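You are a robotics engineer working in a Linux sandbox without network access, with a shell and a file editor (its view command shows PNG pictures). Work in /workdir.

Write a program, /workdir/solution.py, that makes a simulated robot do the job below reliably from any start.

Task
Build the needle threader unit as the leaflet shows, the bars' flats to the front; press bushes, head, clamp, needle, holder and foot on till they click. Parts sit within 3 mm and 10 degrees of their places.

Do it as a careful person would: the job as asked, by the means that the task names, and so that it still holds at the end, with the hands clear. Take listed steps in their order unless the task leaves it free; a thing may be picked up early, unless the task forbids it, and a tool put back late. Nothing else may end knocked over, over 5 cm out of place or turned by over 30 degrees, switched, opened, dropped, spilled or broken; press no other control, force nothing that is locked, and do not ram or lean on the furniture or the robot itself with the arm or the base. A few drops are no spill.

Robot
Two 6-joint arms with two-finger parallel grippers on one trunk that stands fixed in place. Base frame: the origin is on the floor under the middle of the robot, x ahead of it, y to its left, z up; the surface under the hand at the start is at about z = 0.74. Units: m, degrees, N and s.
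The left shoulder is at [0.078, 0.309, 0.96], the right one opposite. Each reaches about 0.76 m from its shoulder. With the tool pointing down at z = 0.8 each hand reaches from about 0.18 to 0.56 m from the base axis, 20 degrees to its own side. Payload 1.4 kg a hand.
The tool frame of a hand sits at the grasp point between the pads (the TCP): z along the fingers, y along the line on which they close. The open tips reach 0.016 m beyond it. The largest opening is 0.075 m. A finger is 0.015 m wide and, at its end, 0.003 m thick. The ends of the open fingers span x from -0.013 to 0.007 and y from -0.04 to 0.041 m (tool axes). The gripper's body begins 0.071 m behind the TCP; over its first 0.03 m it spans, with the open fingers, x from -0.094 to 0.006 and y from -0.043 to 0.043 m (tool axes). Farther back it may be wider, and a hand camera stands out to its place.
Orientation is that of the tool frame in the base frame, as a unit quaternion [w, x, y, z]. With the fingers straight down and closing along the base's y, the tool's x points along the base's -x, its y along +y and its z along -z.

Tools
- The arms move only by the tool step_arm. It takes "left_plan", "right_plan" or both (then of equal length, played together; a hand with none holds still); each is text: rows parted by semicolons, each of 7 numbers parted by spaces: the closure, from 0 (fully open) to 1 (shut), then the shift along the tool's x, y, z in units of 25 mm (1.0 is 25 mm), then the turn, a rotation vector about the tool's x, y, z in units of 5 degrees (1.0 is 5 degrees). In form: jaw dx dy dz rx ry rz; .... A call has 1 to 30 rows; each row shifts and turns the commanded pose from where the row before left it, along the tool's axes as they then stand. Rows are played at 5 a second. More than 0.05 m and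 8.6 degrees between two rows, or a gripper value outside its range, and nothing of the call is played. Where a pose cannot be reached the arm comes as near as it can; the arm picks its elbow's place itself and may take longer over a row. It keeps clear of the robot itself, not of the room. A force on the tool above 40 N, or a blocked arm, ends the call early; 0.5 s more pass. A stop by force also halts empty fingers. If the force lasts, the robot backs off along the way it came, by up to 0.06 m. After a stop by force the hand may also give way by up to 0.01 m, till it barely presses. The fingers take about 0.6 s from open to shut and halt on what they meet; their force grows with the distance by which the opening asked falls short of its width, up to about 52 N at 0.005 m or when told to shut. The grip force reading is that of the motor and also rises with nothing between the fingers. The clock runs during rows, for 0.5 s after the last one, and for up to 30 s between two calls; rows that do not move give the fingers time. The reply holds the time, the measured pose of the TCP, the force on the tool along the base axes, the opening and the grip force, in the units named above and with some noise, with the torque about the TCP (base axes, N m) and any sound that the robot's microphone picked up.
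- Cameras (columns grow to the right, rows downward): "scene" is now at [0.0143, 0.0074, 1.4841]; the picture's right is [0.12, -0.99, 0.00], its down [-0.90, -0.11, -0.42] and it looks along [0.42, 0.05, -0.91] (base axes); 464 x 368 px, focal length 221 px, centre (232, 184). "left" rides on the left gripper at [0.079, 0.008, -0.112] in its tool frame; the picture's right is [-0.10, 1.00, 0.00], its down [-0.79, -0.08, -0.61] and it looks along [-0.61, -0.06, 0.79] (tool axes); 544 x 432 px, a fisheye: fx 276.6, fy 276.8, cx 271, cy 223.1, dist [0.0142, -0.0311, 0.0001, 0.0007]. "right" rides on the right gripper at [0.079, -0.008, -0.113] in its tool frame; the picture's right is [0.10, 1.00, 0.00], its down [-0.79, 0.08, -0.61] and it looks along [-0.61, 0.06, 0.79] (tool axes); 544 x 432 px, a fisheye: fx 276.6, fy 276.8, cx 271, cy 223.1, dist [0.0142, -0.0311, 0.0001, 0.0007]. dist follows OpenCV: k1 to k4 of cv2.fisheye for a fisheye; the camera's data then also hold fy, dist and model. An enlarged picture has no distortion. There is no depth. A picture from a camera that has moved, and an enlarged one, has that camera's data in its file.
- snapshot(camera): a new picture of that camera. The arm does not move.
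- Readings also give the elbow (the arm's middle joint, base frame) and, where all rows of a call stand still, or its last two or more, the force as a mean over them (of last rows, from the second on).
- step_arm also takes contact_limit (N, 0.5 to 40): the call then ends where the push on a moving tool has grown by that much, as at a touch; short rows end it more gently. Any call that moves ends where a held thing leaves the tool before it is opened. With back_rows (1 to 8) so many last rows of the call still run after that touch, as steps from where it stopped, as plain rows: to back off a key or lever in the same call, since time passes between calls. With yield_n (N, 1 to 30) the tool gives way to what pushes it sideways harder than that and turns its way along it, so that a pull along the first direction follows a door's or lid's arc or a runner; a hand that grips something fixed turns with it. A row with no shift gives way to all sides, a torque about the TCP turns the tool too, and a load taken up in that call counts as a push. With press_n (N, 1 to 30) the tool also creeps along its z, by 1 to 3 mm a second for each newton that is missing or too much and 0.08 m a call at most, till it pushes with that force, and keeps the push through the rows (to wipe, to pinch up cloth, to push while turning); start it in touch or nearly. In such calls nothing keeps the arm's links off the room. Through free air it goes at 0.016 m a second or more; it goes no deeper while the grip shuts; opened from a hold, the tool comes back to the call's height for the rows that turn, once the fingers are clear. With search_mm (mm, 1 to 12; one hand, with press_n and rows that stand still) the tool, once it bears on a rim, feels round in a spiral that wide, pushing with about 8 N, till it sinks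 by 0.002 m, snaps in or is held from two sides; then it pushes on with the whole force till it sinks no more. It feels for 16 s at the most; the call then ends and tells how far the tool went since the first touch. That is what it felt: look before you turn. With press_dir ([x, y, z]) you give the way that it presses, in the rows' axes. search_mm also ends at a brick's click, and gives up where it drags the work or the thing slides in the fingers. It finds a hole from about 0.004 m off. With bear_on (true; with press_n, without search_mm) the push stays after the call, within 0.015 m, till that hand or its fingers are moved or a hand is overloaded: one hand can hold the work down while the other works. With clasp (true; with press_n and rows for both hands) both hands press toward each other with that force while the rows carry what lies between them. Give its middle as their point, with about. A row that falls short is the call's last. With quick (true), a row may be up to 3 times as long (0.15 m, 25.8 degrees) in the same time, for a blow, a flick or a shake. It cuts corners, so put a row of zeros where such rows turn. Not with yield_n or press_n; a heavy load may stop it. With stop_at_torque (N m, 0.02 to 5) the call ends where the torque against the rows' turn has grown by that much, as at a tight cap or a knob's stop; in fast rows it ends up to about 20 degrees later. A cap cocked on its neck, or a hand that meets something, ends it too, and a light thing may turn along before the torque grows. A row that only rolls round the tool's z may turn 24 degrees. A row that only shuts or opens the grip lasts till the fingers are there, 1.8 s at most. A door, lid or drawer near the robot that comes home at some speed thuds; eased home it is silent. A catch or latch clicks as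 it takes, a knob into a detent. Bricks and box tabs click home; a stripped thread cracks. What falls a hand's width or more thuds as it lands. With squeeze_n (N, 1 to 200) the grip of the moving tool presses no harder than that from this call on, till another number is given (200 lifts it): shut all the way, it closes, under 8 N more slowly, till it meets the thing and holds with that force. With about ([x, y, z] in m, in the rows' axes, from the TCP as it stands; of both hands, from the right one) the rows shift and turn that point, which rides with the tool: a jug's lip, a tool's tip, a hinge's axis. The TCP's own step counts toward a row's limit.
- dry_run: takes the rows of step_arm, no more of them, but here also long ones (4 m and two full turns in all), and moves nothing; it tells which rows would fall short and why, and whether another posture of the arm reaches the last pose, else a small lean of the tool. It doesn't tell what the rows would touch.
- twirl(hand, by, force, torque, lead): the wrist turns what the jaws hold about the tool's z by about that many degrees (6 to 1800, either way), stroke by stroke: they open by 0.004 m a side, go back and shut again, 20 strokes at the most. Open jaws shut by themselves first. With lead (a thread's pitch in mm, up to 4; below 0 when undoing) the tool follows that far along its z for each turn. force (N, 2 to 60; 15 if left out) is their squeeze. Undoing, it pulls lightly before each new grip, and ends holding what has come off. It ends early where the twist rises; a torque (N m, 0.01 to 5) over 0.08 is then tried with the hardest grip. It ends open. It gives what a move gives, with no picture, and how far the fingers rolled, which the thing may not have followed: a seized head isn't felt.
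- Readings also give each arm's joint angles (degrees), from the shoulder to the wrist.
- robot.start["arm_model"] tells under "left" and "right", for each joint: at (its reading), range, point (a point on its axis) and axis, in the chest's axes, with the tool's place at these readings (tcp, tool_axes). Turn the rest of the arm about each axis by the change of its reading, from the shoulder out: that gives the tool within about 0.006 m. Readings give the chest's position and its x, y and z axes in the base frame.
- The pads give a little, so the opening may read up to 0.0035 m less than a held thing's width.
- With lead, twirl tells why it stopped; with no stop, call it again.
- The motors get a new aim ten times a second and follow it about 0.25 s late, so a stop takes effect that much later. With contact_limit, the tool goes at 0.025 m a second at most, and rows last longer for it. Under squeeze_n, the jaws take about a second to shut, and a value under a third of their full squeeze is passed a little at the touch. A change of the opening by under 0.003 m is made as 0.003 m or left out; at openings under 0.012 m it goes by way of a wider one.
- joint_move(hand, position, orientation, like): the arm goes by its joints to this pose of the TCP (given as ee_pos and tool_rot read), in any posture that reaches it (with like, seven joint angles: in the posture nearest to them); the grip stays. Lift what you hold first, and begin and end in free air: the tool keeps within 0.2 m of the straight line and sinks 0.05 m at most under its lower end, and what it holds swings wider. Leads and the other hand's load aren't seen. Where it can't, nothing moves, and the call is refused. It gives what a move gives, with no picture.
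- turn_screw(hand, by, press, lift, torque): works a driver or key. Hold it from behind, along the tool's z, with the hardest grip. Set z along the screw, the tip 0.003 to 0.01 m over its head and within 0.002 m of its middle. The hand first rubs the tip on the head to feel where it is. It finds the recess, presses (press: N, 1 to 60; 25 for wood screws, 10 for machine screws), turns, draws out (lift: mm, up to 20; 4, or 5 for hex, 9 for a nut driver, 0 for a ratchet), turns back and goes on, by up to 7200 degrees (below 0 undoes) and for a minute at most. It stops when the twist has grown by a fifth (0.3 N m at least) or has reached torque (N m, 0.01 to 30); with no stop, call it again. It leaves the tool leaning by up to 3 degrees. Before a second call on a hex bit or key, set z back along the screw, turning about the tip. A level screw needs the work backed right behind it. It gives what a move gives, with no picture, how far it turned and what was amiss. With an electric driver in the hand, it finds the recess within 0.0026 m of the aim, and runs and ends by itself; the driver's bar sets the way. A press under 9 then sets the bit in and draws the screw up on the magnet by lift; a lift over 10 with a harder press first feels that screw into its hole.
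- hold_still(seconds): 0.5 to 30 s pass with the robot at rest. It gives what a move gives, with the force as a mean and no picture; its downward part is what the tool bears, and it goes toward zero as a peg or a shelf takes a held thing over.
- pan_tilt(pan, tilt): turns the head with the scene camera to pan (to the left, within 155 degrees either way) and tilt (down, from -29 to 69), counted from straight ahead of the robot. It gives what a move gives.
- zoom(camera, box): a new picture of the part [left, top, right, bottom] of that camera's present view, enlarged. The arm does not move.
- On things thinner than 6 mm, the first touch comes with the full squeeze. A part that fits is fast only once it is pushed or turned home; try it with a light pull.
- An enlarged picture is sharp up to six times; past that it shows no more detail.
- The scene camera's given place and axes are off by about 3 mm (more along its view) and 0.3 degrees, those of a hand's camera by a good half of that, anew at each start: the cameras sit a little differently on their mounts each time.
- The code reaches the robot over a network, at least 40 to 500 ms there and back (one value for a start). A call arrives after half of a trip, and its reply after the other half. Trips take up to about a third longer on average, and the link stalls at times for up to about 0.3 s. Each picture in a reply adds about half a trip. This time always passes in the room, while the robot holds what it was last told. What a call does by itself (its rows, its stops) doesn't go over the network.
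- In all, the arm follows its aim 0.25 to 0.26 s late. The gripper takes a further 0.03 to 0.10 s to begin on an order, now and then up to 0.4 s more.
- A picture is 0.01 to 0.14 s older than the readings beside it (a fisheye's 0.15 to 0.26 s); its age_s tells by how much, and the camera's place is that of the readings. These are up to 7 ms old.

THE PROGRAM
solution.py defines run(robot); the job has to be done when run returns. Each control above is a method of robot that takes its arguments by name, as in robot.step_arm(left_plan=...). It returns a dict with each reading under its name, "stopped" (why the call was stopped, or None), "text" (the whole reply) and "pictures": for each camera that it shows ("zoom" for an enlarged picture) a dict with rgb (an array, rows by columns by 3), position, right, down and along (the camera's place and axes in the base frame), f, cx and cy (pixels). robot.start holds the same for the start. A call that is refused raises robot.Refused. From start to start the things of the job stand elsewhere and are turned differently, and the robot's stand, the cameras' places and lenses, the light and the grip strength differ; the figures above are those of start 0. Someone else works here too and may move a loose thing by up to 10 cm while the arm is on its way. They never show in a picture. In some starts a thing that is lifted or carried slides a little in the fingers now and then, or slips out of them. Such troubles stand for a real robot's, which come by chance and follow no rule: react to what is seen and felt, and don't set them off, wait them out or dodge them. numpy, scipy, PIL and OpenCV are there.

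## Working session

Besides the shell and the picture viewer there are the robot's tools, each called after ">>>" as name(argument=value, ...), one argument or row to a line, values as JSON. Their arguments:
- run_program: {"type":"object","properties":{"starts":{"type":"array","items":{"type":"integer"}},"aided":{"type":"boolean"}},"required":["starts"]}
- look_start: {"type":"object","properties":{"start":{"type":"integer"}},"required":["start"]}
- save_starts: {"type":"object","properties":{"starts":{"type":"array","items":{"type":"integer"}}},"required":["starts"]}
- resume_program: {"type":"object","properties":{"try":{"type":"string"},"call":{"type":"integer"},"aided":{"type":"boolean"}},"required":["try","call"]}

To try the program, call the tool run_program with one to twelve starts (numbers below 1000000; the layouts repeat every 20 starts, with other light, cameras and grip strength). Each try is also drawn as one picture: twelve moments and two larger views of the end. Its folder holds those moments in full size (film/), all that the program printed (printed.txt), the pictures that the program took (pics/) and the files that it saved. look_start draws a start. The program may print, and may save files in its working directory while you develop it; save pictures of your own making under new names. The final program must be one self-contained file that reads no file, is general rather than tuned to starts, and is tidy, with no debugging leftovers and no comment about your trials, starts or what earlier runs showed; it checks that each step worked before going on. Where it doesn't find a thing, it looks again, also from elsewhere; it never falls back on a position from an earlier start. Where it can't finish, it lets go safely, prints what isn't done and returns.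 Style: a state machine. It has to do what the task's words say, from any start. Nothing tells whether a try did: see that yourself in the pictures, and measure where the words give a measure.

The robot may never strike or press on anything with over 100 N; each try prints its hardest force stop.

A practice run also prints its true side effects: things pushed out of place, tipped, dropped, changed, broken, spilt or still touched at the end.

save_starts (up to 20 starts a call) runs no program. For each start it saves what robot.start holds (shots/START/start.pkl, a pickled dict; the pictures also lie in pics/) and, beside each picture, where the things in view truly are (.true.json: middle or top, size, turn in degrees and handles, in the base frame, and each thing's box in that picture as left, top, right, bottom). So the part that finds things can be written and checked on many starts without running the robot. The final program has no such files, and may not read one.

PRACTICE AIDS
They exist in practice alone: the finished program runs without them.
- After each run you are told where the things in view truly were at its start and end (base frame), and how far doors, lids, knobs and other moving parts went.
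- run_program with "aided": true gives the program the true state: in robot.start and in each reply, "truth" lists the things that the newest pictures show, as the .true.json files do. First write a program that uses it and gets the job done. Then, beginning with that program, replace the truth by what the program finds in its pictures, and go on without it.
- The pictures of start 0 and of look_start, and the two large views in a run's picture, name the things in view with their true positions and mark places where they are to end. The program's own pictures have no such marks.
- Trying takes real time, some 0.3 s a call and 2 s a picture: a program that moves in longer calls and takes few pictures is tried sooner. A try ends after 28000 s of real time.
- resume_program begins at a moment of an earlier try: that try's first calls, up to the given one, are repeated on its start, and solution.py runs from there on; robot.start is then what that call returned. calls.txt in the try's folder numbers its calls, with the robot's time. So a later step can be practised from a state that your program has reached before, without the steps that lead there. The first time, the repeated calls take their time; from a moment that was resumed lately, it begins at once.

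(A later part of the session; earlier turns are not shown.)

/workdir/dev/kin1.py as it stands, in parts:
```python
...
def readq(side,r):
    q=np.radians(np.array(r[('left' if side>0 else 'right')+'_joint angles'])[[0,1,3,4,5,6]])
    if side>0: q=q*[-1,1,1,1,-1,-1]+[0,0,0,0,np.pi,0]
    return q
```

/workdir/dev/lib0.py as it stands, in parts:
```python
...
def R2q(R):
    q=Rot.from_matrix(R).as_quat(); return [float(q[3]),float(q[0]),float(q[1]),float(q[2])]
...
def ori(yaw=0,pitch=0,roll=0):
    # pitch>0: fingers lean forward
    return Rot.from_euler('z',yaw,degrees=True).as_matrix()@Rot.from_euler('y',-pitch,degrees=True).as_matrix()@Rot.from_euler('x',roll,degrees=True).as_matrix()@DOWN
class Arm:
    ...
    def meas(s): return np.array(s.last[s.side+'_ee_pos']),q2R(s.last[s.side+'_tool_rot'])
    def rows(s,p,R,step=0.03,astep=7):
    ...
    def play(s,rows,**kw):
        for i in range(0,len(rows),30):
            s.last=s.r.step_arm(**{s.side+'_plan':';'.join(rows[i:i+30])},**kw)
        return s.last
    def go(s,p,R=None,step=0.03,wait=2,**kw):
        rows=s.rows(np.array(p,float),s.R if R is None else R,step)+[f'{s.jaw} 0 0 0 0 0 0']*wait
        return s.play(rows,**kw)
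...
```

>>> run_program(
  starts=[0,20,40],
)

```text
start 0: the program ran to its end; ended at 259 s after 283 calls; force stops 0; side effects: none; picture: runs/010_start0/film.png
truly, at the start (base frame, m): threader shaft middle [0.42, 0.14, 0.812], turned -90.0 degrees; needle bar middle [0.421, -0.13, 0.818], turned -90.0 degrees; presser bar middle [0.421, -0.195, 0.835], turned -90.0 degrees; oil ring middle [0.35, -0.13, 0.764], turned -90.0 degrees; presser spring middle [0.35, -0.195, 0.778], turned -90.0 degrees; presser collar middle [0.35, -0.26, 0.765], turned -90.0 degrees; return spring middle [0.42, 0.205, 0.772], turned -90.0 degrees; threader lever middle [0.35, 0.155, 0.766], turned -90.0 degrees; stop collar middle [0.35, 0.23, 0.765], turned -90.0 degrees; bronze bush middle [0.452, -0.088, 0.761], turned 123.0 degrees; bronze bush middle [0.453, 0.095, 0.761], turned -6.0 degrees; threader head middle [0.294, 0.136, 0.767], turned -90.0 degrees; needle clamp middle [0.29, -0.136, 0.77], turned -90.0 degrees; foot holder middle [0.288, -0.195, 0.771], turned -90.0 degrees; zigzag foot middle [0.285, -0.26, 0.765], turned -90.0 degrees; head frame middle [0.35, 0.005, 0.818], turned -90.0 degrees
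truly, at the end (base frame, m): threader shaft middle [0.42, 0.14, 0.812], turned -90.0 degrees; needle bar middle [0.421, -0.13, 0.818], turned -90.0 degrees; presser bar middle [0.421, -0.195, 0.835], turned -90.0 degrees; oil ring middle [0.35, -0.13, 0.764], turned -90.0 degrees; presser spring middle [0.35, -0.195, 0.778], turned -90.0 degrees; presser collar middle [0.35, -0.26, 0.765], turned -90.0 degrees; return spring middle [0.42, 0.205, 0.772], turned -90.0 degrees; threader lever middle [0.35, 0.155, 0.766], turned -90.0 degrees; stop collar middle [0.35, 0.23, 0.765], turned -90.0 degrees; bronze bush middle [0.452, -0.088, 0.761], turned 123.0 degrees; bronze bush middle [0.453, 0.095, 0.761], turned -6.0 degrees; threader head middle [0.294, 0.136, 0.767], turned -90.0 degrees; needle clamp middle [0.29, -0.136, 0.77], turned -90.0 degrees; foot holder middle [0.288, -0.195, 0.771], turned -90.0 degrees; zigzag foot middle [0.285, -0.26, 0.765], turned -90.0 degrees; head frame middle [0.35, 0.005, 0.818], turned -90.0 degrees

start 20: the program ran to its end; ended at 286 s after 283 calls; force stops 0; side effects: none; picture: runs/010_start20/film.png
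truly, at the start (base frame, m): threader shaft middle [0.42, 0.14, 0.812], turned -90.0 degrees; needle bar middle [0.421, -0.13, 0.818], turned -90.0 degrees; presser bar middle [0.421, -0.195, 0.835], turned -90.0 degrees; oil ring middle [0.35, -0.13, 0.764], turned -90.0 degrees; presser spring middle [0.35, -0.195, 0.778], turned -90.0 degrees; presser collar middle [0.35, -0.26, 0.765], turned -90.0 degrees; return spring middle [0.42, 0.205, 0.772], turned -90.0 degrees; threader lever middle [0.35, 0.155, 0.766], turned -90.0 degrees; stop collar middle [0.35, 0.23, 0.765], turned -90.0 degrees; bronze bush middle [0.452, -0.088, 0.761], turned 123.0 degrees; bronze bush middle [0.453, 0.095, 0.761], turned -6.0 degrees; threader head middle [0.294, 0.136, 0.767], turned -90.0 degrees; needle clamp middle [0.29, -0.136, 0.77], turned -90.0 degrees; foot holder middle [0.288, -0.195, 0.771], turned -90.0 degrees; zigzag foot middle [0.285, -0.26, 0.765], turned -90.0 degrees; head frame middle [0.35, 0.005, 0.818], turned -90.0 degrees
truly, at the end (base frame, m): threader shaft middle [0.42, 0.14, 0.812], turned -90.0 degrees; needle bar middle [0.421, -0.13, 0.818], turned -90.0 degrees; presser bar middle [0.421, -0.195, 0.835], turned -90.0 degrees; oil ring middle [0.35, -0.13, 0.764], turned -90.0 degrees; presser spring middle [0.35, -0.195, 0.778], turned -90.0 degrees; presser collar middle [0.35, -0.26, 0.765], turned -90.0 degrees; return spring middle [0.42, 0.205, 0.772], turned -90.0 degrees; threader lever middle [0.35, 0.155, 0.766], turned -90.0 degrees; stop collar middle [0.35, 0.23, 0.765], turned -90.0 degrees; bronze bush middle [0.452, -0.088, 0.761], turned 123.0 degrees; bronze bush middle [0.453, 0.095, 0.761], turned -6.0 degrees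; threader head middle [0.294, 0.136, 0.767], turned -90.0 degrees; needle clamp middle [0.29, -0.136, 0.77], turned -90.0 degrees; foot holder middle [0.288, -0.195, 0.771], turned -90.0 degrees; zigzag foot middle [0.285, -0.26, 0.765], turned -90.0 degrees; head frame middle [0.35, 0.005, 0.818], turned -90.0 degrees

start 40: the program ran to its end; ended at 85 s after 38 calls; force stops 0; side effects: none; picture: runs/010_start40/film.png
truly, at the start (base frame, m): threader shaft middle [0.42, 0.14, 0.812], turned -90.0 degrees; needle bar middle [0.421, -0.13, 0.818], turned -90.0 degrees; presser bar middle [0.421, -0.195, 0.835], turned -90.0 degrees; oil ring middle [0.35, -0.13, 0.764], turned -90.0 degrees; presser spring middle [0.35, -0.195, 0.778], turned -90.0 degrees; presser collar middle [0.35, -0.26, 0.765], turned -90.0 degrees; return spring middle [0.42, 0.205, 0.772], turned -90.0 degrees; threader lever middle [0.35, 0.155, 0.766], turned -90.0 degrees; stop collar middle [0.35, 0.23, 0.765], turned -90.0 degrees; bronze bush middle [0.452, -0.088, 0.761], turned 123.0 degrees; bronze bush middle [0.453, 0.095, 0.761], turned -6.0 degrees; threader head middle [0.294, 0.136, 0.767], turned -90.0 degrees; needle clamp middle [0.29, -0.136, 0.77], turned -90.0 degrees; foot holder middle [0.288, -0.195, 0.771], turned -90.0 degrees; zigzag foot middle [0.285, -0.26, 0.765], turned -90.0 degrees; head frame middle [0.35, 0.005, 0.818], turned -90.0 degrees
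truly, at the end (base frame, m): threader shaft middle [0.42, 0.14, 0.812], turned -90.0 degrees; needle bar middle [0.421, -0.13, 0.818], turned -90.0 degrees; presser bar middle [0.421, -0.195, 0.835], turned -90.0 degrees; oil ring middle [0.35, -0.13, 0.764], turned -90.0 degrees; presser spring middle [0.35, -0.195, 0.778], turned -90.0 degrees; presser collar middle [0.35, -0.26, 0.765], turned -90.0 degrees; return spring middle [0.42, 0.205, 0.772], turned -90.0 degrees; threader lever middle [0.35, 0.155, 0.766], turned -90.0 degrees; stop collar middle [0.35, 0.23, 0.765], turned -90.0 degrees; bronze bush middle [0.452, -0.088, 0.761], turned 123.0 degrees; bronze bush middle [0.453, 0.095, 0.761], turned -6.0 degrees; threader head middle [0.294, 0.136, 0.767], turned -90.0 degrees; needle clamp middle [0.29, -0.136, 0.77], turned -90.0 degrees; foot holder middle [0.288, -0.195, 0.771], turned -90.0 degrees; zigzag foot middle [0.285, -0.26, 0.765], turned -90.0 degrees; head frame middle [0.35, 0.005, 0.818], turned -90.0 degrees
```

```bash
cd /workdir; cat runs/010*/log.txt
```

```text
J 1 1 [-0.07  0.01  0.02  0.05  0.01  0.03  0.11 -0.03  0.09  0.05  0.07 -0.05  0.    0.02]
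J 1 -1 [ 0.02 -0.01  0.   -0.01  0.05  0.   -0.02  0.    0.03 -0.01  0.03 -0.01 -0.05 -0.02]
J 2 1 [ 0.    0.02  0.   -0.    0.03  0.02  0.05  0.    0.05  0.04  0.19  0.21  0.42  0.65]
J 2 -1 [-0.02  0.   -0.02 -0.02  0.   -0.02  0.   -0.01 -0.03 -0.01 -0.02 -0.02 -0.09 -0.03]
J 3 1 [ 0.01 -0.   -0.    0.    0.01  0.01  0.01  0.   -0.   -0.    0.02  0.01  0.19  0.42]
J 3 -1 [-0.02 -0.02 -0.01 -0.02 -0.02 -0.02  0.01 -0.02 -0.13 -0.12 -0.05 -0.02 -0.41 -0.56]
J 4 1 [ 0.   -0.    0.01  0.02  0.15  0.26  0.28  0.22  0.42  0.24  0.6   0.61  0.57  0.58]
J 4 -1 [-0.01 -0.01 -0.02  0.   -0.01 -0.01 -0.04 -0.01  0.   -0.01 -0.03 -0.   -0.02 -0.1 ]
J 5 1 [ 0.04 -0.03  0.    0.    0.    0.07  0.03  0.07  0.    0.04  0.08  0.03 -0.15  0.  ]
J 5 -1 [ 0.03  0.08  0.1   0.    0.11 -0.07  0.   -0.03  0.   -0.03  0.   -0.11 -0.21 -0.08]
J 1 1 [-0.03  0.    0.03  0.01  0.01  0.05  0.01 -0.03 -0.02 -0.02  0.02  0.05  0.09  0.09]
J 1 -1 [ 0.03  0.01 -0.05 -0.01 -0.05  0.   -0.03 -0.03 -0.07 -0.1   0.07  0.01 -0.1  -0.2 ]
J 2 1 [0.02 0.02 0.01 0.02 0.33 0.35 0.39 0.24 0.51 0.37 1.11 0.78 1.48 0.92]
J 2 -1 [ 0.   -0.02 -0.01 -0.    0.03 -0.02  0.   -0.02 -0.02 -0.   -0.58 -0.62 -0.8  -0.8 ]
J 3 1 [0.03 0.01 0.38 0.49 0.57 0.28 0.37 0.22 0.72 0.32 0.99 0.68 0.84 0.9 ]
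J 3 -1 [-0.01 -0.02 -0.08 -0.19 -0.02 -0.13 -0.25 -0.17 -0.25 -0.23 -0.7  -0.89 -1.18 -0.57]
J 4 1 [-0.01  0.01  0.15  0.27  0.27  0.4   0.19  0.36  0.49  0.94  0.82  0.93  1.4   1.29]
J 4 -1 [-0.01 -0.03 -0.03 -0.02 -0.02 -0.03 -0.06 -0.02 -0.5  -0.43 -0.44 -0.45 -0.68 -0.67]
J 5 1 [0.05 0.01 0.04 0.05 0.03 0.01 0.04 0.04 0.04 0.03 0.14 0.08 0.29 0.41]
J 5 -1 [ 0.01 -0.06 -0.03  0.   -0.06 -0.03 -0.01 -0.03  0.01 -0.04 -0.39 -0.33 -0.27 -0.33]
back 2.6 1 1
[-0.1 -0.1  0.5  0.7 -0.6 -0.2] [-4.28 -1.41 -3.97] 7.3
[-0.1 -0.2  1.1  0.2 -0.6 -0.4] [-4.88 -2.01 -5.77] 9.4
[ 0.  -0.3  0.7  0.8 -0.6 -0.2] [-5.78 -0.91 -4.17] 11.5
[ 0.1  -0.11  0.78  0.47 -0.58 -0.05] [-5.02 -0.23 -4.96] 13.5
[-0.12 -0.02  0.46  0.75 -0.77 -0.52] [-4.27 -1.32 -4.44] 15.6
[-0.44 -0.46  0.75  0.14 -0.76 -0.64] [-3.07 -2.89 -2.62] 17.7
[-0.09 -0.69  1.3   0.51 -0.49 -0.29] [-7.05 -2.64 -5.31] 19.7
back 2.6 1 4
[-0.1 -0.2  0.9  0.2 -0.2  0. ] [-3.68 -1.71 -4.67] 22.4
[-0.2 -0.1  1.1  0.  -0.5 -0.2] [-3.58 -1.81 -6.37] 25.1
[-0.1  0.1  0.9  0.1 -0.5  0. ] [-2.88 -0.81 -6.57] 27.8
[-0.07 -0.5   1.07  0.51 -0.48 -0.28] [-5.81 -2.3  -4.16] 30.4
[-0.61 -0.15  1.   -0.17 -0.77 -0.55] [-2.2  -3.64 -5.65] 33.1
[-0.33  0.17  0.53  0.22 -0.49 -0.21] [-1.76 -2.19 -5.  ] 35.8
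[ 0.17 -0.28  1.33 -0.11 -0.11  0.25] [-4.83 -0.26 -6.5 ] 38.4
back 3.5 1 1
[-0.3  0.   0.8  0.6 -0.8 -0.4] [-4.68 -2.71 -6.67] 40.5
[ 0.1  0.5  0.6  0.5 -0.6 -0.3] [-4.18  0.19 -8.07] 42.6
[-0.1 -0.1  0.8  0.8 -0.8 -0.4] [-5.78 -1.61 -5.77] 44.6
[ 0.13 -0.19 -0.14  1.52 -0.5  -0.28] [-5.49 -0.43 -0.07] 46.7
[ 0.41  0.78 -0.08  1.15 -0.55 -0.08] [-4.62  2.61 -6.56] 48.8
[ 0.28 -0.46  1.19  0.79 -0.52 -0.27] [-8.22 -0.73 -6.03] 50.8
[ 0.3  -0.63  1.26  0.85 -0.57 -0.29] [-8.66 -0.87 -5.32] 52.9
back 3.5 3 1
[ 0.   0.6 -0.1  0.7 -0.7 -0.2] [-2.38  1.09 -4.67] 55.4
[-0.2 -0.3  0.7  0.8 -0.8 -0.3] [-5.58 -1.91 -3.97] 57.8
[-0.4  0.   0.3  0.7 -0.7 -0.5] [-3.38 -2.41 -3.37] 60.5
[-0.04  0.07  0.33  0.76 -0.61 -0.35] [-3.98 -0.75 -4.06] 63.0
[ 0.18 -0.55  0.87  0.74 -0.38 -0.23] [-6.73 -1.24 -3.48] 65.4
[-0.12 -0.61  0.85  0.72 -0.62 -0.39] [-5.99 -2.15 -3.07] 67.9
[-0.07  0.49 -0.52  1.07 -0.64 -0.45] [-1.79 -0.04 -1.53] 70.4
back 2.2 1 1
[ 0.1 -0.1  0.2  0.8 -0.5 -0.2] [-4.08  0.19 -2.37] 72.5
[ 0.  -0.1 -0.1  1.2 -0.5 -0.4] [-4.28 -1.11 -0.87] 74.5
[-0.4 -0.3  0.2  1.  -0.5 -0.7] [-3.88 -3.61 -0.97] 76.6
[-0.46 -0.52  0.49  0.38 -0.5  -0.86] [-2.63 -3.45 -0.83] 78.7
[-0.53 -0.12  0.66  0.35 -0.53 -0.62] [-2.73 -4.06 -3.59] 80.8
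[-0.08 -0.17  0.99  0.21 -0.34 -0.26] [-4.06 -1.89 -5.01] 82.8
[ 0.23 -0.27  0.5   0.98 -0.41  0.03] [-6.32 -0.76 -3.4 ] 84.9
```

```bash
cd /workdir; cat > solution.py <<'E'
import sys,os; sys.path.insert(0,'/workdir/dev')
from lib0 import *; import kin1
np.set_printoptions(precision=2,suppress=True,linewidth=200)
def run(robot):
    no=int(os.getcwd().split('start')[-1]); out=open('log.txt','w')
    A=Arm(robot,'right'); sg=-1
    A.go([0.42,-0.15,1.03],ori(0,40),wait=4)
    Z=['0 0 0 0 0 0 0']
    A.play(A.rows(*A.meas())+Z*3); A.play(A.rows(*A.meas())+Z*3)
    p0=A.p.copy(); R0=A.R.copy()
    def rec(t): print(t,'cmd',(A.p-p0)*1000,'got',(A.meas()[0]-p0)*1000,'F',A.last.get('right_mean force'),file=out,flush=True)
    for i in range(4): A.play(Z*8); rec('zero')
    for i in range(5): A.play(A.rows(A.p+[0,1e-5,0],R0)+Z*8); rec('tiny')
    for i in range(3): A.play(Z*8); rec('zero')
    for i in range(5): A.play(A.rows(A.p+[0,1e-3,0],R0)+A.rows(A.p-[0,1e-3,0],R0)+Z*8); rec('1mm and back')
    for i in range(8): A.play(A.rows(A.p+[0,0.5e-3*(1 if i<4 else -1),0],R0)+Z*8); rec('half')
    for i in range(5): A.play(A.rows(p0+[0,0,0.03],R0)+Z*3+A.rows(p0,R0)+Z*8); rec('30 up and back')
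    for i in range(5): A.play(A.rows(p0+[0,0,0.03],R0)+Z*3+A.rows(p0,R0,0.004)+Z*8); rec('30 up and slowly back')
    for i in range(5): A.play(A.rows(p0+[0,0,0.03],R0)+Z*3); A.play(A.rows(p0,R0,0.004)+Z*8,contact_limit=30); rec('same, contact limit')
    for i in range(5):
        A.play(A.rows(p0+[0,0,0.03],R0)+Z*3); robot.joint_move(hand='right',position=list(p0),orientation=R2q(R0)); A.p=p0.copy(); A.play(Z*8); rec('joint move')
E
```

```text
(no output)
```

>>> run_program(
  starts=[0],
)

```text
start 0: the program ran to its end; ended at 158 s after 63 calls; force stops 0; side effects: none; picture: runs/011_start0/film.png
truly, at the start (base frame, m): threader shaft middle [0.42, 0.14, 0.812], turned -90.0 degrees; needle bar middle [0.421, -0.13, 0.818], turned -90.0 degrees; presser bar middle [0.421, -0.195, 0.835], turned -90.0 degrees; oil ring middle [0.35, -0.13, 0.764], turned -90.0 degrees; presser spring middle [0.35, -0.195, 0.778], turned -90.0 degrees; presser collar middle [0.35, -0.26, 0.765], turned -90.0 degrees; return spring middle [0.42, 0.205, 0.772], turned -90.0 degrees; threader lever middle [0.35, 0.155, 0.766], turned -90.0 degrees; stop collar middle [0.35, 0.23, 0.765], turned -90.0 degrees; bronze bush middle [0.452, -0.088, 0.761], turned 123.0 degrees; bronze bush middle [0.453, 0.095, 0.761], turned -6.0 degrees; threader head middle [0.294, 0.136, 0.767], turned -90.0 degrees; needle clamp middle [0.29, -0.136, 0.77], turned -90.0 degrees; foot holder middle [0.288, -0.195, 0.771], turned -90.0 degrees; zigzag foot middle [0.285, -0.26, 0.765], turned -90.0 degrees; head frame middle [0.35, 0.005, 0.818], turned -90.0 degrees
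truly, at the end (base frame, m): threader shaft middle [0.42, 0.14, 0.812], turned -90.0 degrees; needle bar middle [0.421, -0.13, 0.818], turned -90.0 degrees; presser bar middle [0.421, -0.195, 0.835], turned -90.0 degrees; oil ring middle [0.35, -0.13, 0.764], turned -90.0 degrees; presser spring middle [0.35, -0.195, 0.778], turned -90.0 degrees; presser collar middle [0.35, -0.26, 0.765], turned -90.0 degrees; return spring middle [0.42, 0.205, 0.772], turned -90.0 degrees; threader lever middle [0.35, 0.155, 0.766], turned -90.0 degrees; stop collar middle [0.35, 0.23, 0.765], turned -90.0 degrees; bronze bush middle [0.452, -0.088, 0.761], turned 123.0 degrees; bronze bush middle [0.453, 0.095, 0.761], turned -6.0 degrees; threader head middle [0.294, 0.136, 0.767], turned -90.0 degrees; needle clamp middle [0.29, -0.136, 0.77], turned -90.0 degrees; foot holder middle [0.288, -0.195, 0.771], turned -90.0 degrees; zigzag foot middle [0.285, -0.26, 0.765], turned -90.0 degrees; head frame middle [0.35, 0.005, 0.818], turned -90.0 degrees
```

```bash
cd /workdir; cat runs/011*/log.txt
```

```text
zero cmd [0. 0. 0.] got [ 0.  -0.1 -0.1] F [0.5, 0.28, 0.31]
zero cmd [0. 0. 0.] got [ 0.  -0.1 -0.1] F [0.3, 0.22, 0.39]
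zero cmd [0. 0. 0.] got [ 0.  -0.1 -0.2] F [0.33, 0.14, 0.28]
zero cmd [0. 0. 0.] got [ 0.  -0.1 -0.2] F [0.21, -0.01, 0.18]
tiny cmd [0.   0.01 0.  ] got [ 0.  -0.1 -0.2] F [0.21, 0.2, 0.34]
tiny cmd [0.   0.02 0.  ] got [ 0.  -0.1 -0.2] F [0.19, 0.02, 0.15]
tiny cmd [0.   0.03 0.  ] got [-0.1 -0.1 -0.3] F [0.23, 0.36, 0.38]
tiny cmd [0.   0.04 0.  ] got [-0.1 -0.1 -0.3] F [0.29, 0.22, 0.21]
tiny cmd [0.   0.05 0.  ] got [-0.1 -0.1 -0.3] F [0.0, 0.18, 0.24]
zero cmd [0.   0.05 0.  ] got [-0.1 -0.1 -0.3] F [0.03, 0.29, 0.16]
zero cmd [0.   0.05 0.  ] got [-0.1 -0.1 -0.3] F [-0.06, 0.11, 0.2]
zero cmd [0.   0.05 0.  ] got [-0.1 -0.1 -0.3] F [0.07, 0.13, 0.07]
1mm and back cmd [0.   0.05 0.  ] got [-0.1 -0.1 -0.3] F [-0.12, 0.27, -0.02]
1mm and back cmd [0.   0.05 0.  ] got [-0.1 -0.1 -0.3] F [-0.24, -0.11, 0.11]
1mm and back cmd [0.   0.05 0.  ] got [-0.1 -0.1 -0.3] F [-0.08, 0.13, -0.04]
1mm and back cmd [0.   0.05 0.  ] got [-0.1 -0.1 -0.3] F [-0.09, 0.23, -0.22]
1mm and back cmd [0.   0.05 0.  ] got [-0.1 -0.1 -0.3] F [0.05, 0.23, 0.21]
half cmd [0.   0.55 0.  ] got [ 0.  -0.1 -0.3] F [0.04, 0.08, -0.03]
half cmd [0.   1.05 0.  ] got [-0.1  0.3 -0.3] F [-0.42, -0.4, -0.36]
half cmd [0.   1.55 0.  ] got [-0.2  0.8 -0.3] F [-0.84, -0.53, -0.5]
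half cmd [0.   2.05 0.  ] got [-0.2  1.  -0.2] F [-0.87, -0.41, -0.57]
half cmd [0.   1.55 0.  ] got [-0.1  1.  -0.1] F [-0.55, -0.58, -0.51]
half cmd [0.   1.05 0.  ] got [ 0.1  0.6 -0.1] F [-1.01, -0.57, -0.28]
half cmd [0.   0.55 0.  ] got [0.2 0.7 0. ] F [-0.82, -0.48, -0.41]
half cmd [0.   0.05 0.  ] got [0.3 0.  0.2] F [0.07, -0.07, 0.13]
30 up and back cmd [0. 0. 0.] got [-1.7 -1.1  4.1] F [0.91, 0.76, 1.39]
30 up and back cmd [0. 0. 0.] got [-2.2 -1.1  2.9] F [0.84, 0.8, 1.44]
30 up and back cmd [0. 0. 0.] got [-2.2 -1.4  1.9] F [0.93, 0.51, 1.41]
30 up and back cmd [0. 0. 0.] got [-2.  -1.4  2.6] F [0.79, 0.56, 1.44]
30 up and back cmd [0. 0. 0.] got [-2.1 -1.2  2.4] F [1.14, 0.83, 1.47]
30 up and slowly back cmd [ 0.  0. -0.] got [-1.7 -0.4  3.7] F [1.09, 0.52, 1.72]
30 up and slowly back cmd [ 0.  0. -0.] got [-2.3 -1.   2.3] F [0.85, 0.55, 1.64]
30 up and slowly back cmd [ 0.  0. -0.] got [-2.  -1.3  2. ] F [1.24, 0.92, 1.65]
30 up and slowly back cmd [ 0.  0. -0.] got [-2.1 -0.9  1.3] F [1.17, 0.64, 1.54]
30 up and slowly back cmd [ 0.  0. -0.] got [-1.9 -0.7  1.5] F [1.0, 0.59, 1.61]
same, contact limit cmd [ 0.  0. -0.] got [-1.8 -0.6  1.5] F [1.13, 0.71, 1.51]
same, contact limit cmd [ 0.  0. -0.] got [-2.  -0.4  0.4] F [1.09, 0.7, 1.69]
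same, contact limit cmd [ 0.  0. -0.] got [-1.9  0.   0.5] F [1.16, 0.27, 1.6]
same, contact limit cmd [ 0.  0. -0.] got [-2.   0.1  0.8] F [1.01, 0.79, 1.64]
same, contact limit cmd [ 0.  0. -0.] got [-1.8  0.1  0.5] F [1.27, 0.55, 1.66]
joint move cmd [0. 0. 0.] got [-2.1 -0.8  2.2] F [1.09, 0.65, 1.38]
joint move cmd [0. 0. 0.] got [-2.6 -1.1  1.1] F [0.91, 0.77, 1.09]
joint move cmd [0. 0. 0.] got [-2.1 -0.7  2.2] F [1.11, 0.66, 1.37]
joint move cmd [0. 0. 0.] got [-2.3 -1.1  1.9] F [1.03, 0.87, 1.3]
joint move cmd [0. 0. 0.] got [-2.2 -0.6  1.7] F [1.16, 0.75, 1.53]
```

```bash
cd /workdir; cat > solution.py <<'E'
import sys,os; sys.path.insert(0,'/workdir/dev')
from lib0 import *; import kin1
np.set_printoptions(precision=2,suppress=True,linewidth=200)
def run(robot):
    no=int(os.getcwd().split('start')[-1]); out=open('log.txt','w')
    A=Arm(robot,'right'); sg=-1
    A.go([0.42,-0.3,1.03],ori(0,40),wait=4)
    Z=['0 0 0 0 0 0 0']
    A.play(A.rows(*A.meas())+Z*3); A.play(A.rows(*A.meas())+Z*3)
    p0=A.p.copy(); R0=A.R.copy(); log=[]
    def rec(t): log.append((t,(A.p-p0)*1000,(A.meas()[0]-p0)*1000,A.last.get('right_mean force'),np.degrees(kin1.readq(sg,A.last)),np.degrees(kin1.ik(sg,A.p,A.R))))
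    ax={0:1,20:0,40:2}[no]; e=np.eye(3)[ax]; amp=(8,8,16)[ax]
    st=amp/32
    for k in list(range(1,33))+list(range(31,-33,-1))+list(range(-31,1)):
        A.play(A.rows(p0+e*k*st*1e-3,R0)+Z*3); rec('ramp')
    pickle.dump(log,open('log.pkl','wb'))
E
cat > /tmp/pl.py <<'E'
import pickle,glob,numpy as np,sys
try:
    import matplotlib; matplotlib.use('Agg'); import matplotlib.pyplot as plt
except Exception as e: print(e); sys.exit()
E
python3 /tmp/pl.py; pip list 2>/dev/null | head -30; which gcc g++ cc
```

```text
No module named 'matplotlib'which: no gcc in (/usr/local/sbin:/usr/local/bin:/usr/sbin:/usr/bin:/sbin:/bin)
which: no g++ in (/usr/local/sbin:/usr/local/bin:/usr/sbin:/usr/bin:/sbin:/bin)
which: no cc in (/usr/local/sbin:/usr/local/bin:/usr/sbin:/usr/bin:/sbin:/bin)
```

>>> run_program(
  starts=[0,20,40],
)

```text
start 0: the program ran to its end; ended at 186 s after 131 calls; force stops 0; side effects: none; picture: runs/012_start0/film.png
truly, at the start (base frame, m): threader shaft middle [0.42, 0.14, 0.812], turned -90.0 degrees; needle bar middle [0.421, -0.13, 0.818], turned -90.0 degrees; presser bar middle [0.421, -0.195, 0.835], turned -90.0 degrees; oil ring middle [0.35, -0.13, 0.764], turned -90.0 degrees; presser spring middle [0.35, -0.195, 0.778], turned -90.0 degrees; presser collar middle [0.35, -0.26, 0.765], turned -90.0 degrees; return spring middle [0.42, 0.205, 0.772], turned -90.0 degrees; threader lever middle [0.35, 0.155, 0.766], turned -90.0 degrees; stop collar middle [0.35, 0.23, 0.765], turned -90.0 degrees; bronze bush middle [0.452, -0.088, 0.761], turned 123.0 degrees; bronze bush middle [0.453, 0.095, 0.761], turned -6.0 degrees; threader head middle [0.294, 0.136, 0.767], turned -90.0 degrees; needle clamp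 middle [0.29, -0.136, 0.77], turned -90.0 degrees; foot holder middle [0.288, -0.195, 0.771], turned -90.0 degrees; zigzag foot middle [0.285, -0.26, 0.765], turned -90.0 degrees; head frame middle [0.35, 0.005, 0.818], turned -90.0 degrees
truly, at the end (base frame, m): threader shaft middle [0.42, 0.14, 0.812], turned -90.0 degrees; needle bar middle [0.421, -0.13, 0.818], turned -90.0 degrees; presser bar middle [0.421, -0.195, 0.835], turned -90.0 degrees; oil ring middle [0.35, -0.13, 0.764], turned -90.0 degrees; presser spring middle [0.35, -0.195, 0.778], turned -90.0 degrees; presser collar middle [0.35, -0.26, 0.765], turned -90.0 degrees; return spring middle [0.42, 0.205, 0.772], turned -90.0 degrees; threader lever middle [0.35, 0.155, 0.766], turned -90.0 degrees; stop collar middle [0.35, 0.23, 0.765], turned -90.0 degrees; bronze bush middle [0.452, -0.088, 0.761], turned 123.0 degrees; bronze bush middle [0.453, 0.095, 0.761], turned -6.0 degrees; threader head middle [0.294, 0.136, 0.767], turned -90.0 degrees; needle clamp middle [0.29, -0.136, 0.77], turned -90.0 degrees; foot holder middle [0.288, -0.195, 0.771], turned -90.0 degrees; zigzag foot middle [0.285, -0.26, 0.765], turned -90.0 degrees; threader leaflet middle [0.637, -0.061, 0.873], turned -79.0 degrees

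start 20: the program ran to its end; ended at 185 s after 131 calls; force stops 0; side effects: none; picture: runs/012_start20/film.png
truly, at the start (base frame, m): threader shaft middle [0.42, 0.14, 0.812], turned -90.0 degrees; needle bar middle [0.421, -0.13, 0.818], turned -90.0 degrees; presser bar middle [0.421, -0.195, 0.835], turned -90.0 degrees; oil ring middle [0.35, -0.13, 0.764], turned -90.0 degrees; presser spring middle [0.35, -0.195, 0.778], turned -90.0 degrees; presser collar middle [0.35, -0.26, 0.765], turned -90.0 degrees; return spring middle [0.42, 0.205, 0.772], turned -90.0 degrees; threader lever middle [0.35, 0.155, 0.766], turned -90.0 degrees; stop collar middle [0.35, 0.23, 0.765], turned -90.0 degrees; bronze bush middle [0.452, -0.088, 0.761], turned 123.0 degrees; bronze bush middle [0.453, 0.095, 0.761], turned -6.0 degrees; threader head middle [0.294, 0.136, 0.767], turned -90.0 degrees; needle clamp middle [0.29, -0.136, 0.77], turned -90.0 degrees; foot holder middle [0.288, -0.195, 0.771], turned -90.0 degrees; zigzag foot middle [0.285, -0.26, 0.765], turned -90.0 degrees; head frame middle [0.35, 0.005, 0.818], turned -90.0 degrees
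truly, at the end (base frame, m): threader shaft middle [0.42, 0.14, 0.812], turned -90.0 degrees; needle bar middle [0.421, -0.13, 0.818], turned -90.0 degrees; presser bar middle [0.421, -0.195, 0.835], turned -90.0 degrees; oil ring middle [0.35, -0.13, 0.764], turned -90.0 degrees; presser spring middle [0.35, -0.195, 0.778], turned -90.0 degrees; presser collar middle [0.35, -0.26, 0.765], turned -90.0 degrees; return spring middle [0.42, 0.205, 0.772], turned -90.0 degrees; threader lever middle [0.35, 0.155, 0.766], turned -90.0 degrees; stop collar middle [0.35, 0.23, 0.765], turned -90.0 degrees; bronze bush middle [0.452, -0.088, 0.761], turned 123.0 degrees; bronze bush middle [0.453, 0.095, 0.761], turned -6.0 degrees; threader head middle [0.294, 0.136, 0.767], turned -90.0 degrees; needle clamp middle [0.29, -0.136, 0.77], turned -90.0 degrees; foot holder middle [0.288, -0.195, 0.771], turned -90.0 degrees; zigzag foot middle [0.285, -0.26, 0.765], turned -90.0 degrees; head frame middle [0.35, 0.005, 0.818], turned -90.0 degrees

start 40: the program ran to its end; ended at 220 s after 131 calls; force stops 0; side effects: none; picture: runs/012_start40/film.png
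truly, at the start (base frame, m): threader shaft middle [0.42, 0.14, 0.812], turned -90.0 degrees; needle bar middle [0.421, -0.13, 0.818], turned -90.0 degrees; presser bar middle [0.421, -0.195, 0.835], turned -90.0 degrees; oil ring middle [0.35, -0.13, 0.764], turned -90.0 degrees; presser spring middle [0.35, -0.195, 0.778], turned -90.0 degrees; presser collar middle [0.35, -0.26, 0.765], turned -90.0 degrees; return spring middle [0.42, 0.205, 0.772], turned -90.0 degrees; threader lever middle [0.35, 0.155, 0.766], turned -90.0 degrees; stop collar middle [0.35, 0.23, 0.765], turned -90.0 degrees; bronze bush middle [0.452, -0.088, 0.761], turned 123.0 degrees; bronze bush middle [0.453, 0.095, 0.761], turned -6.0 degrees; threader head middle [0.294, 0.136, 0.767], turned -90.0 degrees; needle clamp middle [0.29, -0.136, 0.77], turned -90.0 degrees; foot holder middle [0.288, -0.195, 0.771], turned -90.0 degrees; zigzag foot middle [0.285, -0.26, 0.765], turned -90.0 degrees; head frame middle [0.35, 0.005, 0.818], turned -90.0 degrees
truly, at the end (base frame, m): threader shaft middle [0.42, 0.14, 0.812], turned -90.0 degrees; needle bar middle [0.421, -0.13, 0.818], turned -90.0 degrees; presser bar middle [0.421, -0.195, 0.835], turned -90.0 degrees; oil ring middle [0.35, -0.13, 0.764], turned -90.0 degrees; presser spring middle [0.35, -0.195, 0.778], turned -90.0 degrees; presser collar middle [0.35, -0.26, 0.765], turned -90.0 degrees; return spring middle [0.42, 0.205, 0.772], turned -90.0 degrees; threader lever middle [0.35, 0.155, 0.766], turned -90.0 degrees; stop collar middle [0.35, 0.23, 0.765], turned -90.0 degrees; bronze bush middle [0.452, -0.088, 0.761], turned 123.0 degrees; bronze bush middle [0.453, 0.095, 0.761], turned -6.0 degrees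; threader head middle [0.294, 0.136, 0.767], turned -90.0 degrees; needle clamp middle [0.29, -0.136, 0.77], turned -90.0 degrees; foot holder middle [0.288, -0.195, 0.771], turned -90.0 degrees; zigzag foot middle [0.285, -0.26, 0.765], turned -90.0 degrees; head frame middle [0.35, 0.005, 0.818], turned -90.0 degrees
```

```bash
cd /workdir; cat > dev/plot.py <<'E'
import numpy as np, cv2
COL=[(200,30,30),(20,140,20),(30,30,220),(200,130,0),(150,0,150),(0,150,150),(90,90,90)]
def panel(series,title='',W=500,H=300,dots=True):
    im=np.full((H,W,3),255,np.uint8)
    X=np.concatenate([np.asarray(s[0],float) for s in series]);Y=np.concatenate([np.asarray(s[1],float) for s in series])
    x0,x1,y0,y1=X.min(),X.max()+1e-9,Y.min(),Y.max()+1e-9
    f=lambda x,y:(int(40+(x-x0)/(x1-x0)*(W-50)),int(H-20-(y-y0)/(y1-y0)*(H-40)))
    for a,b,ax in ((x0,x1,0),(y0,y1,1)):
        st=10**np.floor(np.log10((b-a)/3)); st*=(1 if (b-a)/st<8 else 2 if (b-a)/st<16 else 5)
        for v in np.arange(np.ceil(a/st)*st,b,st):
            if ax: cv2.line(im,f(x0,v),f(x1,v),(225,225,225)); cv2.putText(im,f'{v:.3g}' if abs(v)>1e-9 else '0',(2,f(x0,v)[1]+4),0,0.35,(0,0,0))
            else: cv2.line(im,f(v,y0),f(v,y1),(225,225,225)); cv2.putText(im,f'{v:.3g}' if abs(v)>1e-9 else '0',(f(v,y0)[0]-8,H-5),0,0.35,(0,0,0))
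    for k,s in enumerate(series):
        pts=[f(x,y) for x,y in zip(s[0],s[1])]; c=COL[k%7][::-1]
        if len(s)<3: cv2.polylines(im,[np.array(pts)],False,c,1,cv2.LINE_AA)
        if dots:
            for p in pts: cv2.circle(im,p,2,c,-1)
    cv2.putText(im,title,(45,14),0,0.45,(0,0,0)); return im
def grid(ps,cols,path):
    while len(ps)%cols: ps.append(np.zeros_like(ps[0]))
    cv2.imwrite(path,np.vstack([np.hstack(ps[i:i+cols]) for i in range(0,len(ps),cols)]))
E
python3 - <<'E'
import sys; sys.path.insert(0,'dev')
from plot import *; import pickle
ps=[]
for no,ax in ((0,1),(20,0),(40,2)):
    L=pickle.load(open(f'runs/012_start{no}/log.pkl','rb'))
    c=np.array([l[1] for l in L]);g=np.array([l[2] for l in L]);F=np.array([l[3] for l in L]);q=np.array([l[4] for l in L]);qc=np.array([l[5] for l in L]);t=np.arange(len(L))
    ps+=[panel([(t,g[:,0]),(t,g[:,1]),(t,g[:,2]),(t,c[:,ax])],'pos xyz, cmd'),panel([(t,F[:,i]) for i in range(3)],'F'),panel([(t,(qc-q)[:,i]) for i in range(6)],'qc-q')]
grid(ps,3,'/tmp/p.png')
E
```

```text
(no output)
```

View /tmp/p.png

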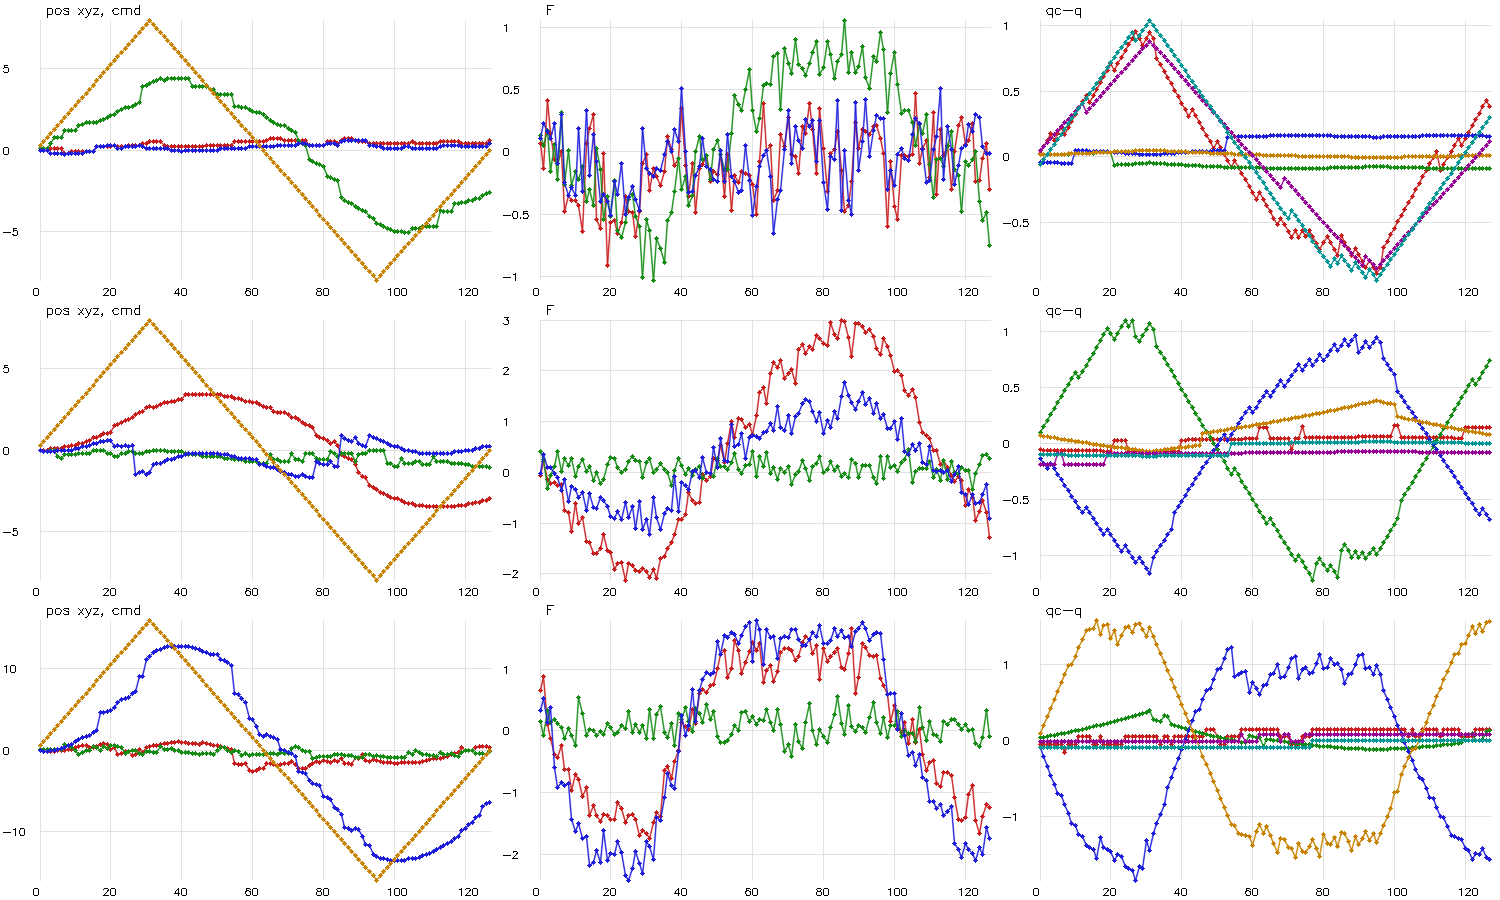

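```bash
cd /workdir; python3 - <<'E'
import sys; sys.path.insert(0,'dev')
import pickle,numpy as np
np.set_printoptions(precision=2,suppress=True,linewidth=220)
for no,ax in ((0,1),(20,0)):
    L=pickle.load(open(f'runs/012_start{no}/log.pkl','rb'))
    c=np.array([l[1] for l in L]);g=np.array([l[2] for l in L]);F=np.array([l[3] for l in L])
    for i in range(3): print('d','xyz'[i],' '.join(f'{v:3.0f}' for v in np.diff(g[:49,i])*10))
    for i in range(3): print('F','xyz'[i],' '.join(f'{v:3.0f}' for v in F[1:49,i]*10))
    print()
E
sed -n 1,12p runs/012_start0/calls.txt | tr '\n' ';'
```

```text
d x   0   0   1   0   0   0  -3   0   1   0   0   0   0   0   0   3   0   0   0   0   1  -1   0   0   1   0   0   0   1   0   1   0   0   0  -2  -1   0   0   0   0   0   0   0   0   0   0   1   0
d y   0   0   3   4   0   0   4   0   0   0   3   1   1   0   0   0   1   1   1   1   1   2   1   1   0   1   1   1  10   1   1   1   1   1  -1   1   0   0   0   0   0   0  -5   0   0   0   0  -2
d z   0   0  -2   0   0   0  -1   1   0   0   0   0   1   0   0   3   0   0   1   0   0  -2   0   1   0   0   0   1  -1  -1   0   0   0   0   0   0  -1   0   0  -1   1   0   0   0   0   0   0   0
F x  -1   4   2  -1  -1   0  -5  -4  -4  -4  -4  -6   1   2   3  -5  -6  -0  -9  -6  -6  -7  -6  -4  -5  -5  -7  -5  -1  -0  -3  -1  -2  -3  -2   1   0  -1  -0   4  -1  -4  -1  -5  -1  -1  -0  -2
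F y   0   2  -2   1  -2   3  -3   0  -3  -2  -2  -1  -4  -3  -4   0  -1  -5  -4  -5  -2  -6  -7  -6  -4  -3  -5  -6 -10  -5  -6 -10  -7  -8  -9  -6  -5  -3  -0  -3  -2  -4  -4   0   1  -1  -0  -2
F z   2   2   1   2  -1   3  -2  -4  -3  -4   2  -3   3  -2   1  -1  -4  -3  -4  -5  -2  -3  -1  -5  -4  -3  -4  -5   2  -1  -2  -2  -1  -2  -0   1   0   2   1   5   0  -3  -3  -2  -1   1  -1  -1

d x   0   0   1   0   0   0   1   0   1   0   1   0   1   1   2   0   1   1   0   1   4   1   1   1   1   1   2   1   1   2   1  -1   1   1   1   0   1   0   1   0   3   0   0   0   0   0   0   0
d y  -1   0   1   0  -4  -1   2   0   0   0   1   0   0   0   2   0   0   0  -2   0  -2   0   2   0   1   0  -1   0   0   1   0   1   0   0   0  -1   0   0   0   0  -1  -1   0   0   0  -1   0   0
d z  -1   0   0   0   1   0   0   0   0   1   0   1   0   1   1   0   1   0   1   0  -4   1  -1   1  -1   1 -18   1   1  -2   1   5   1   0   1   1   0   1   1   0   1   1   0   0   0   0   0   0
F x   2  -2  -2  -2  -3  -2  -8  -8 -12  -6 -10  -9 -14 -14 -16 -16 -15 -12 -15 -16 -19 -18 -18 -21 -18 -18 -19 -20 -19 -20 -21 -19 -21 -17 -17 -15 -14 -12  -9  -9  -8  -4  -6  -6  -6  -0  -2  -1
F y   2  -3  -1   1   4   0   3   1   3  -1   1   2   0   1  -2  -0  -2  -1   2   3   3   1  -0   0   2   3   2   2  -1   2   3   0   0   2   1   0  -3   0   3   1  -0   1  -1   0   1  -1   0  -0
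F z   4   1   1  -0  -1  -4  -1  -6  -3  -3  -5  -4  -8  -4  -7  -7  -5  -6  -7  -9  -9  -8  -9  -6  -9  -7 -11  -6 -11  -9 -12  -5  -9 -11  -8  -7  -8  -1  -8  -2  -2  -3   0   0  -1   3   0  -0

1 2.8 s step_arm;2 4.2 s step_arm;3 5.6 s step_arm;4 7.0 s step_arm;5 8.4 s step_arm;6 9.8 s step_arm;7 11.2 s step_arm;8 12.6 s step_arm;9 14.0 s step_arm;10 15.4 s step_arm;11 16.8 s step_arm;12 18.2 s step_arm;
```

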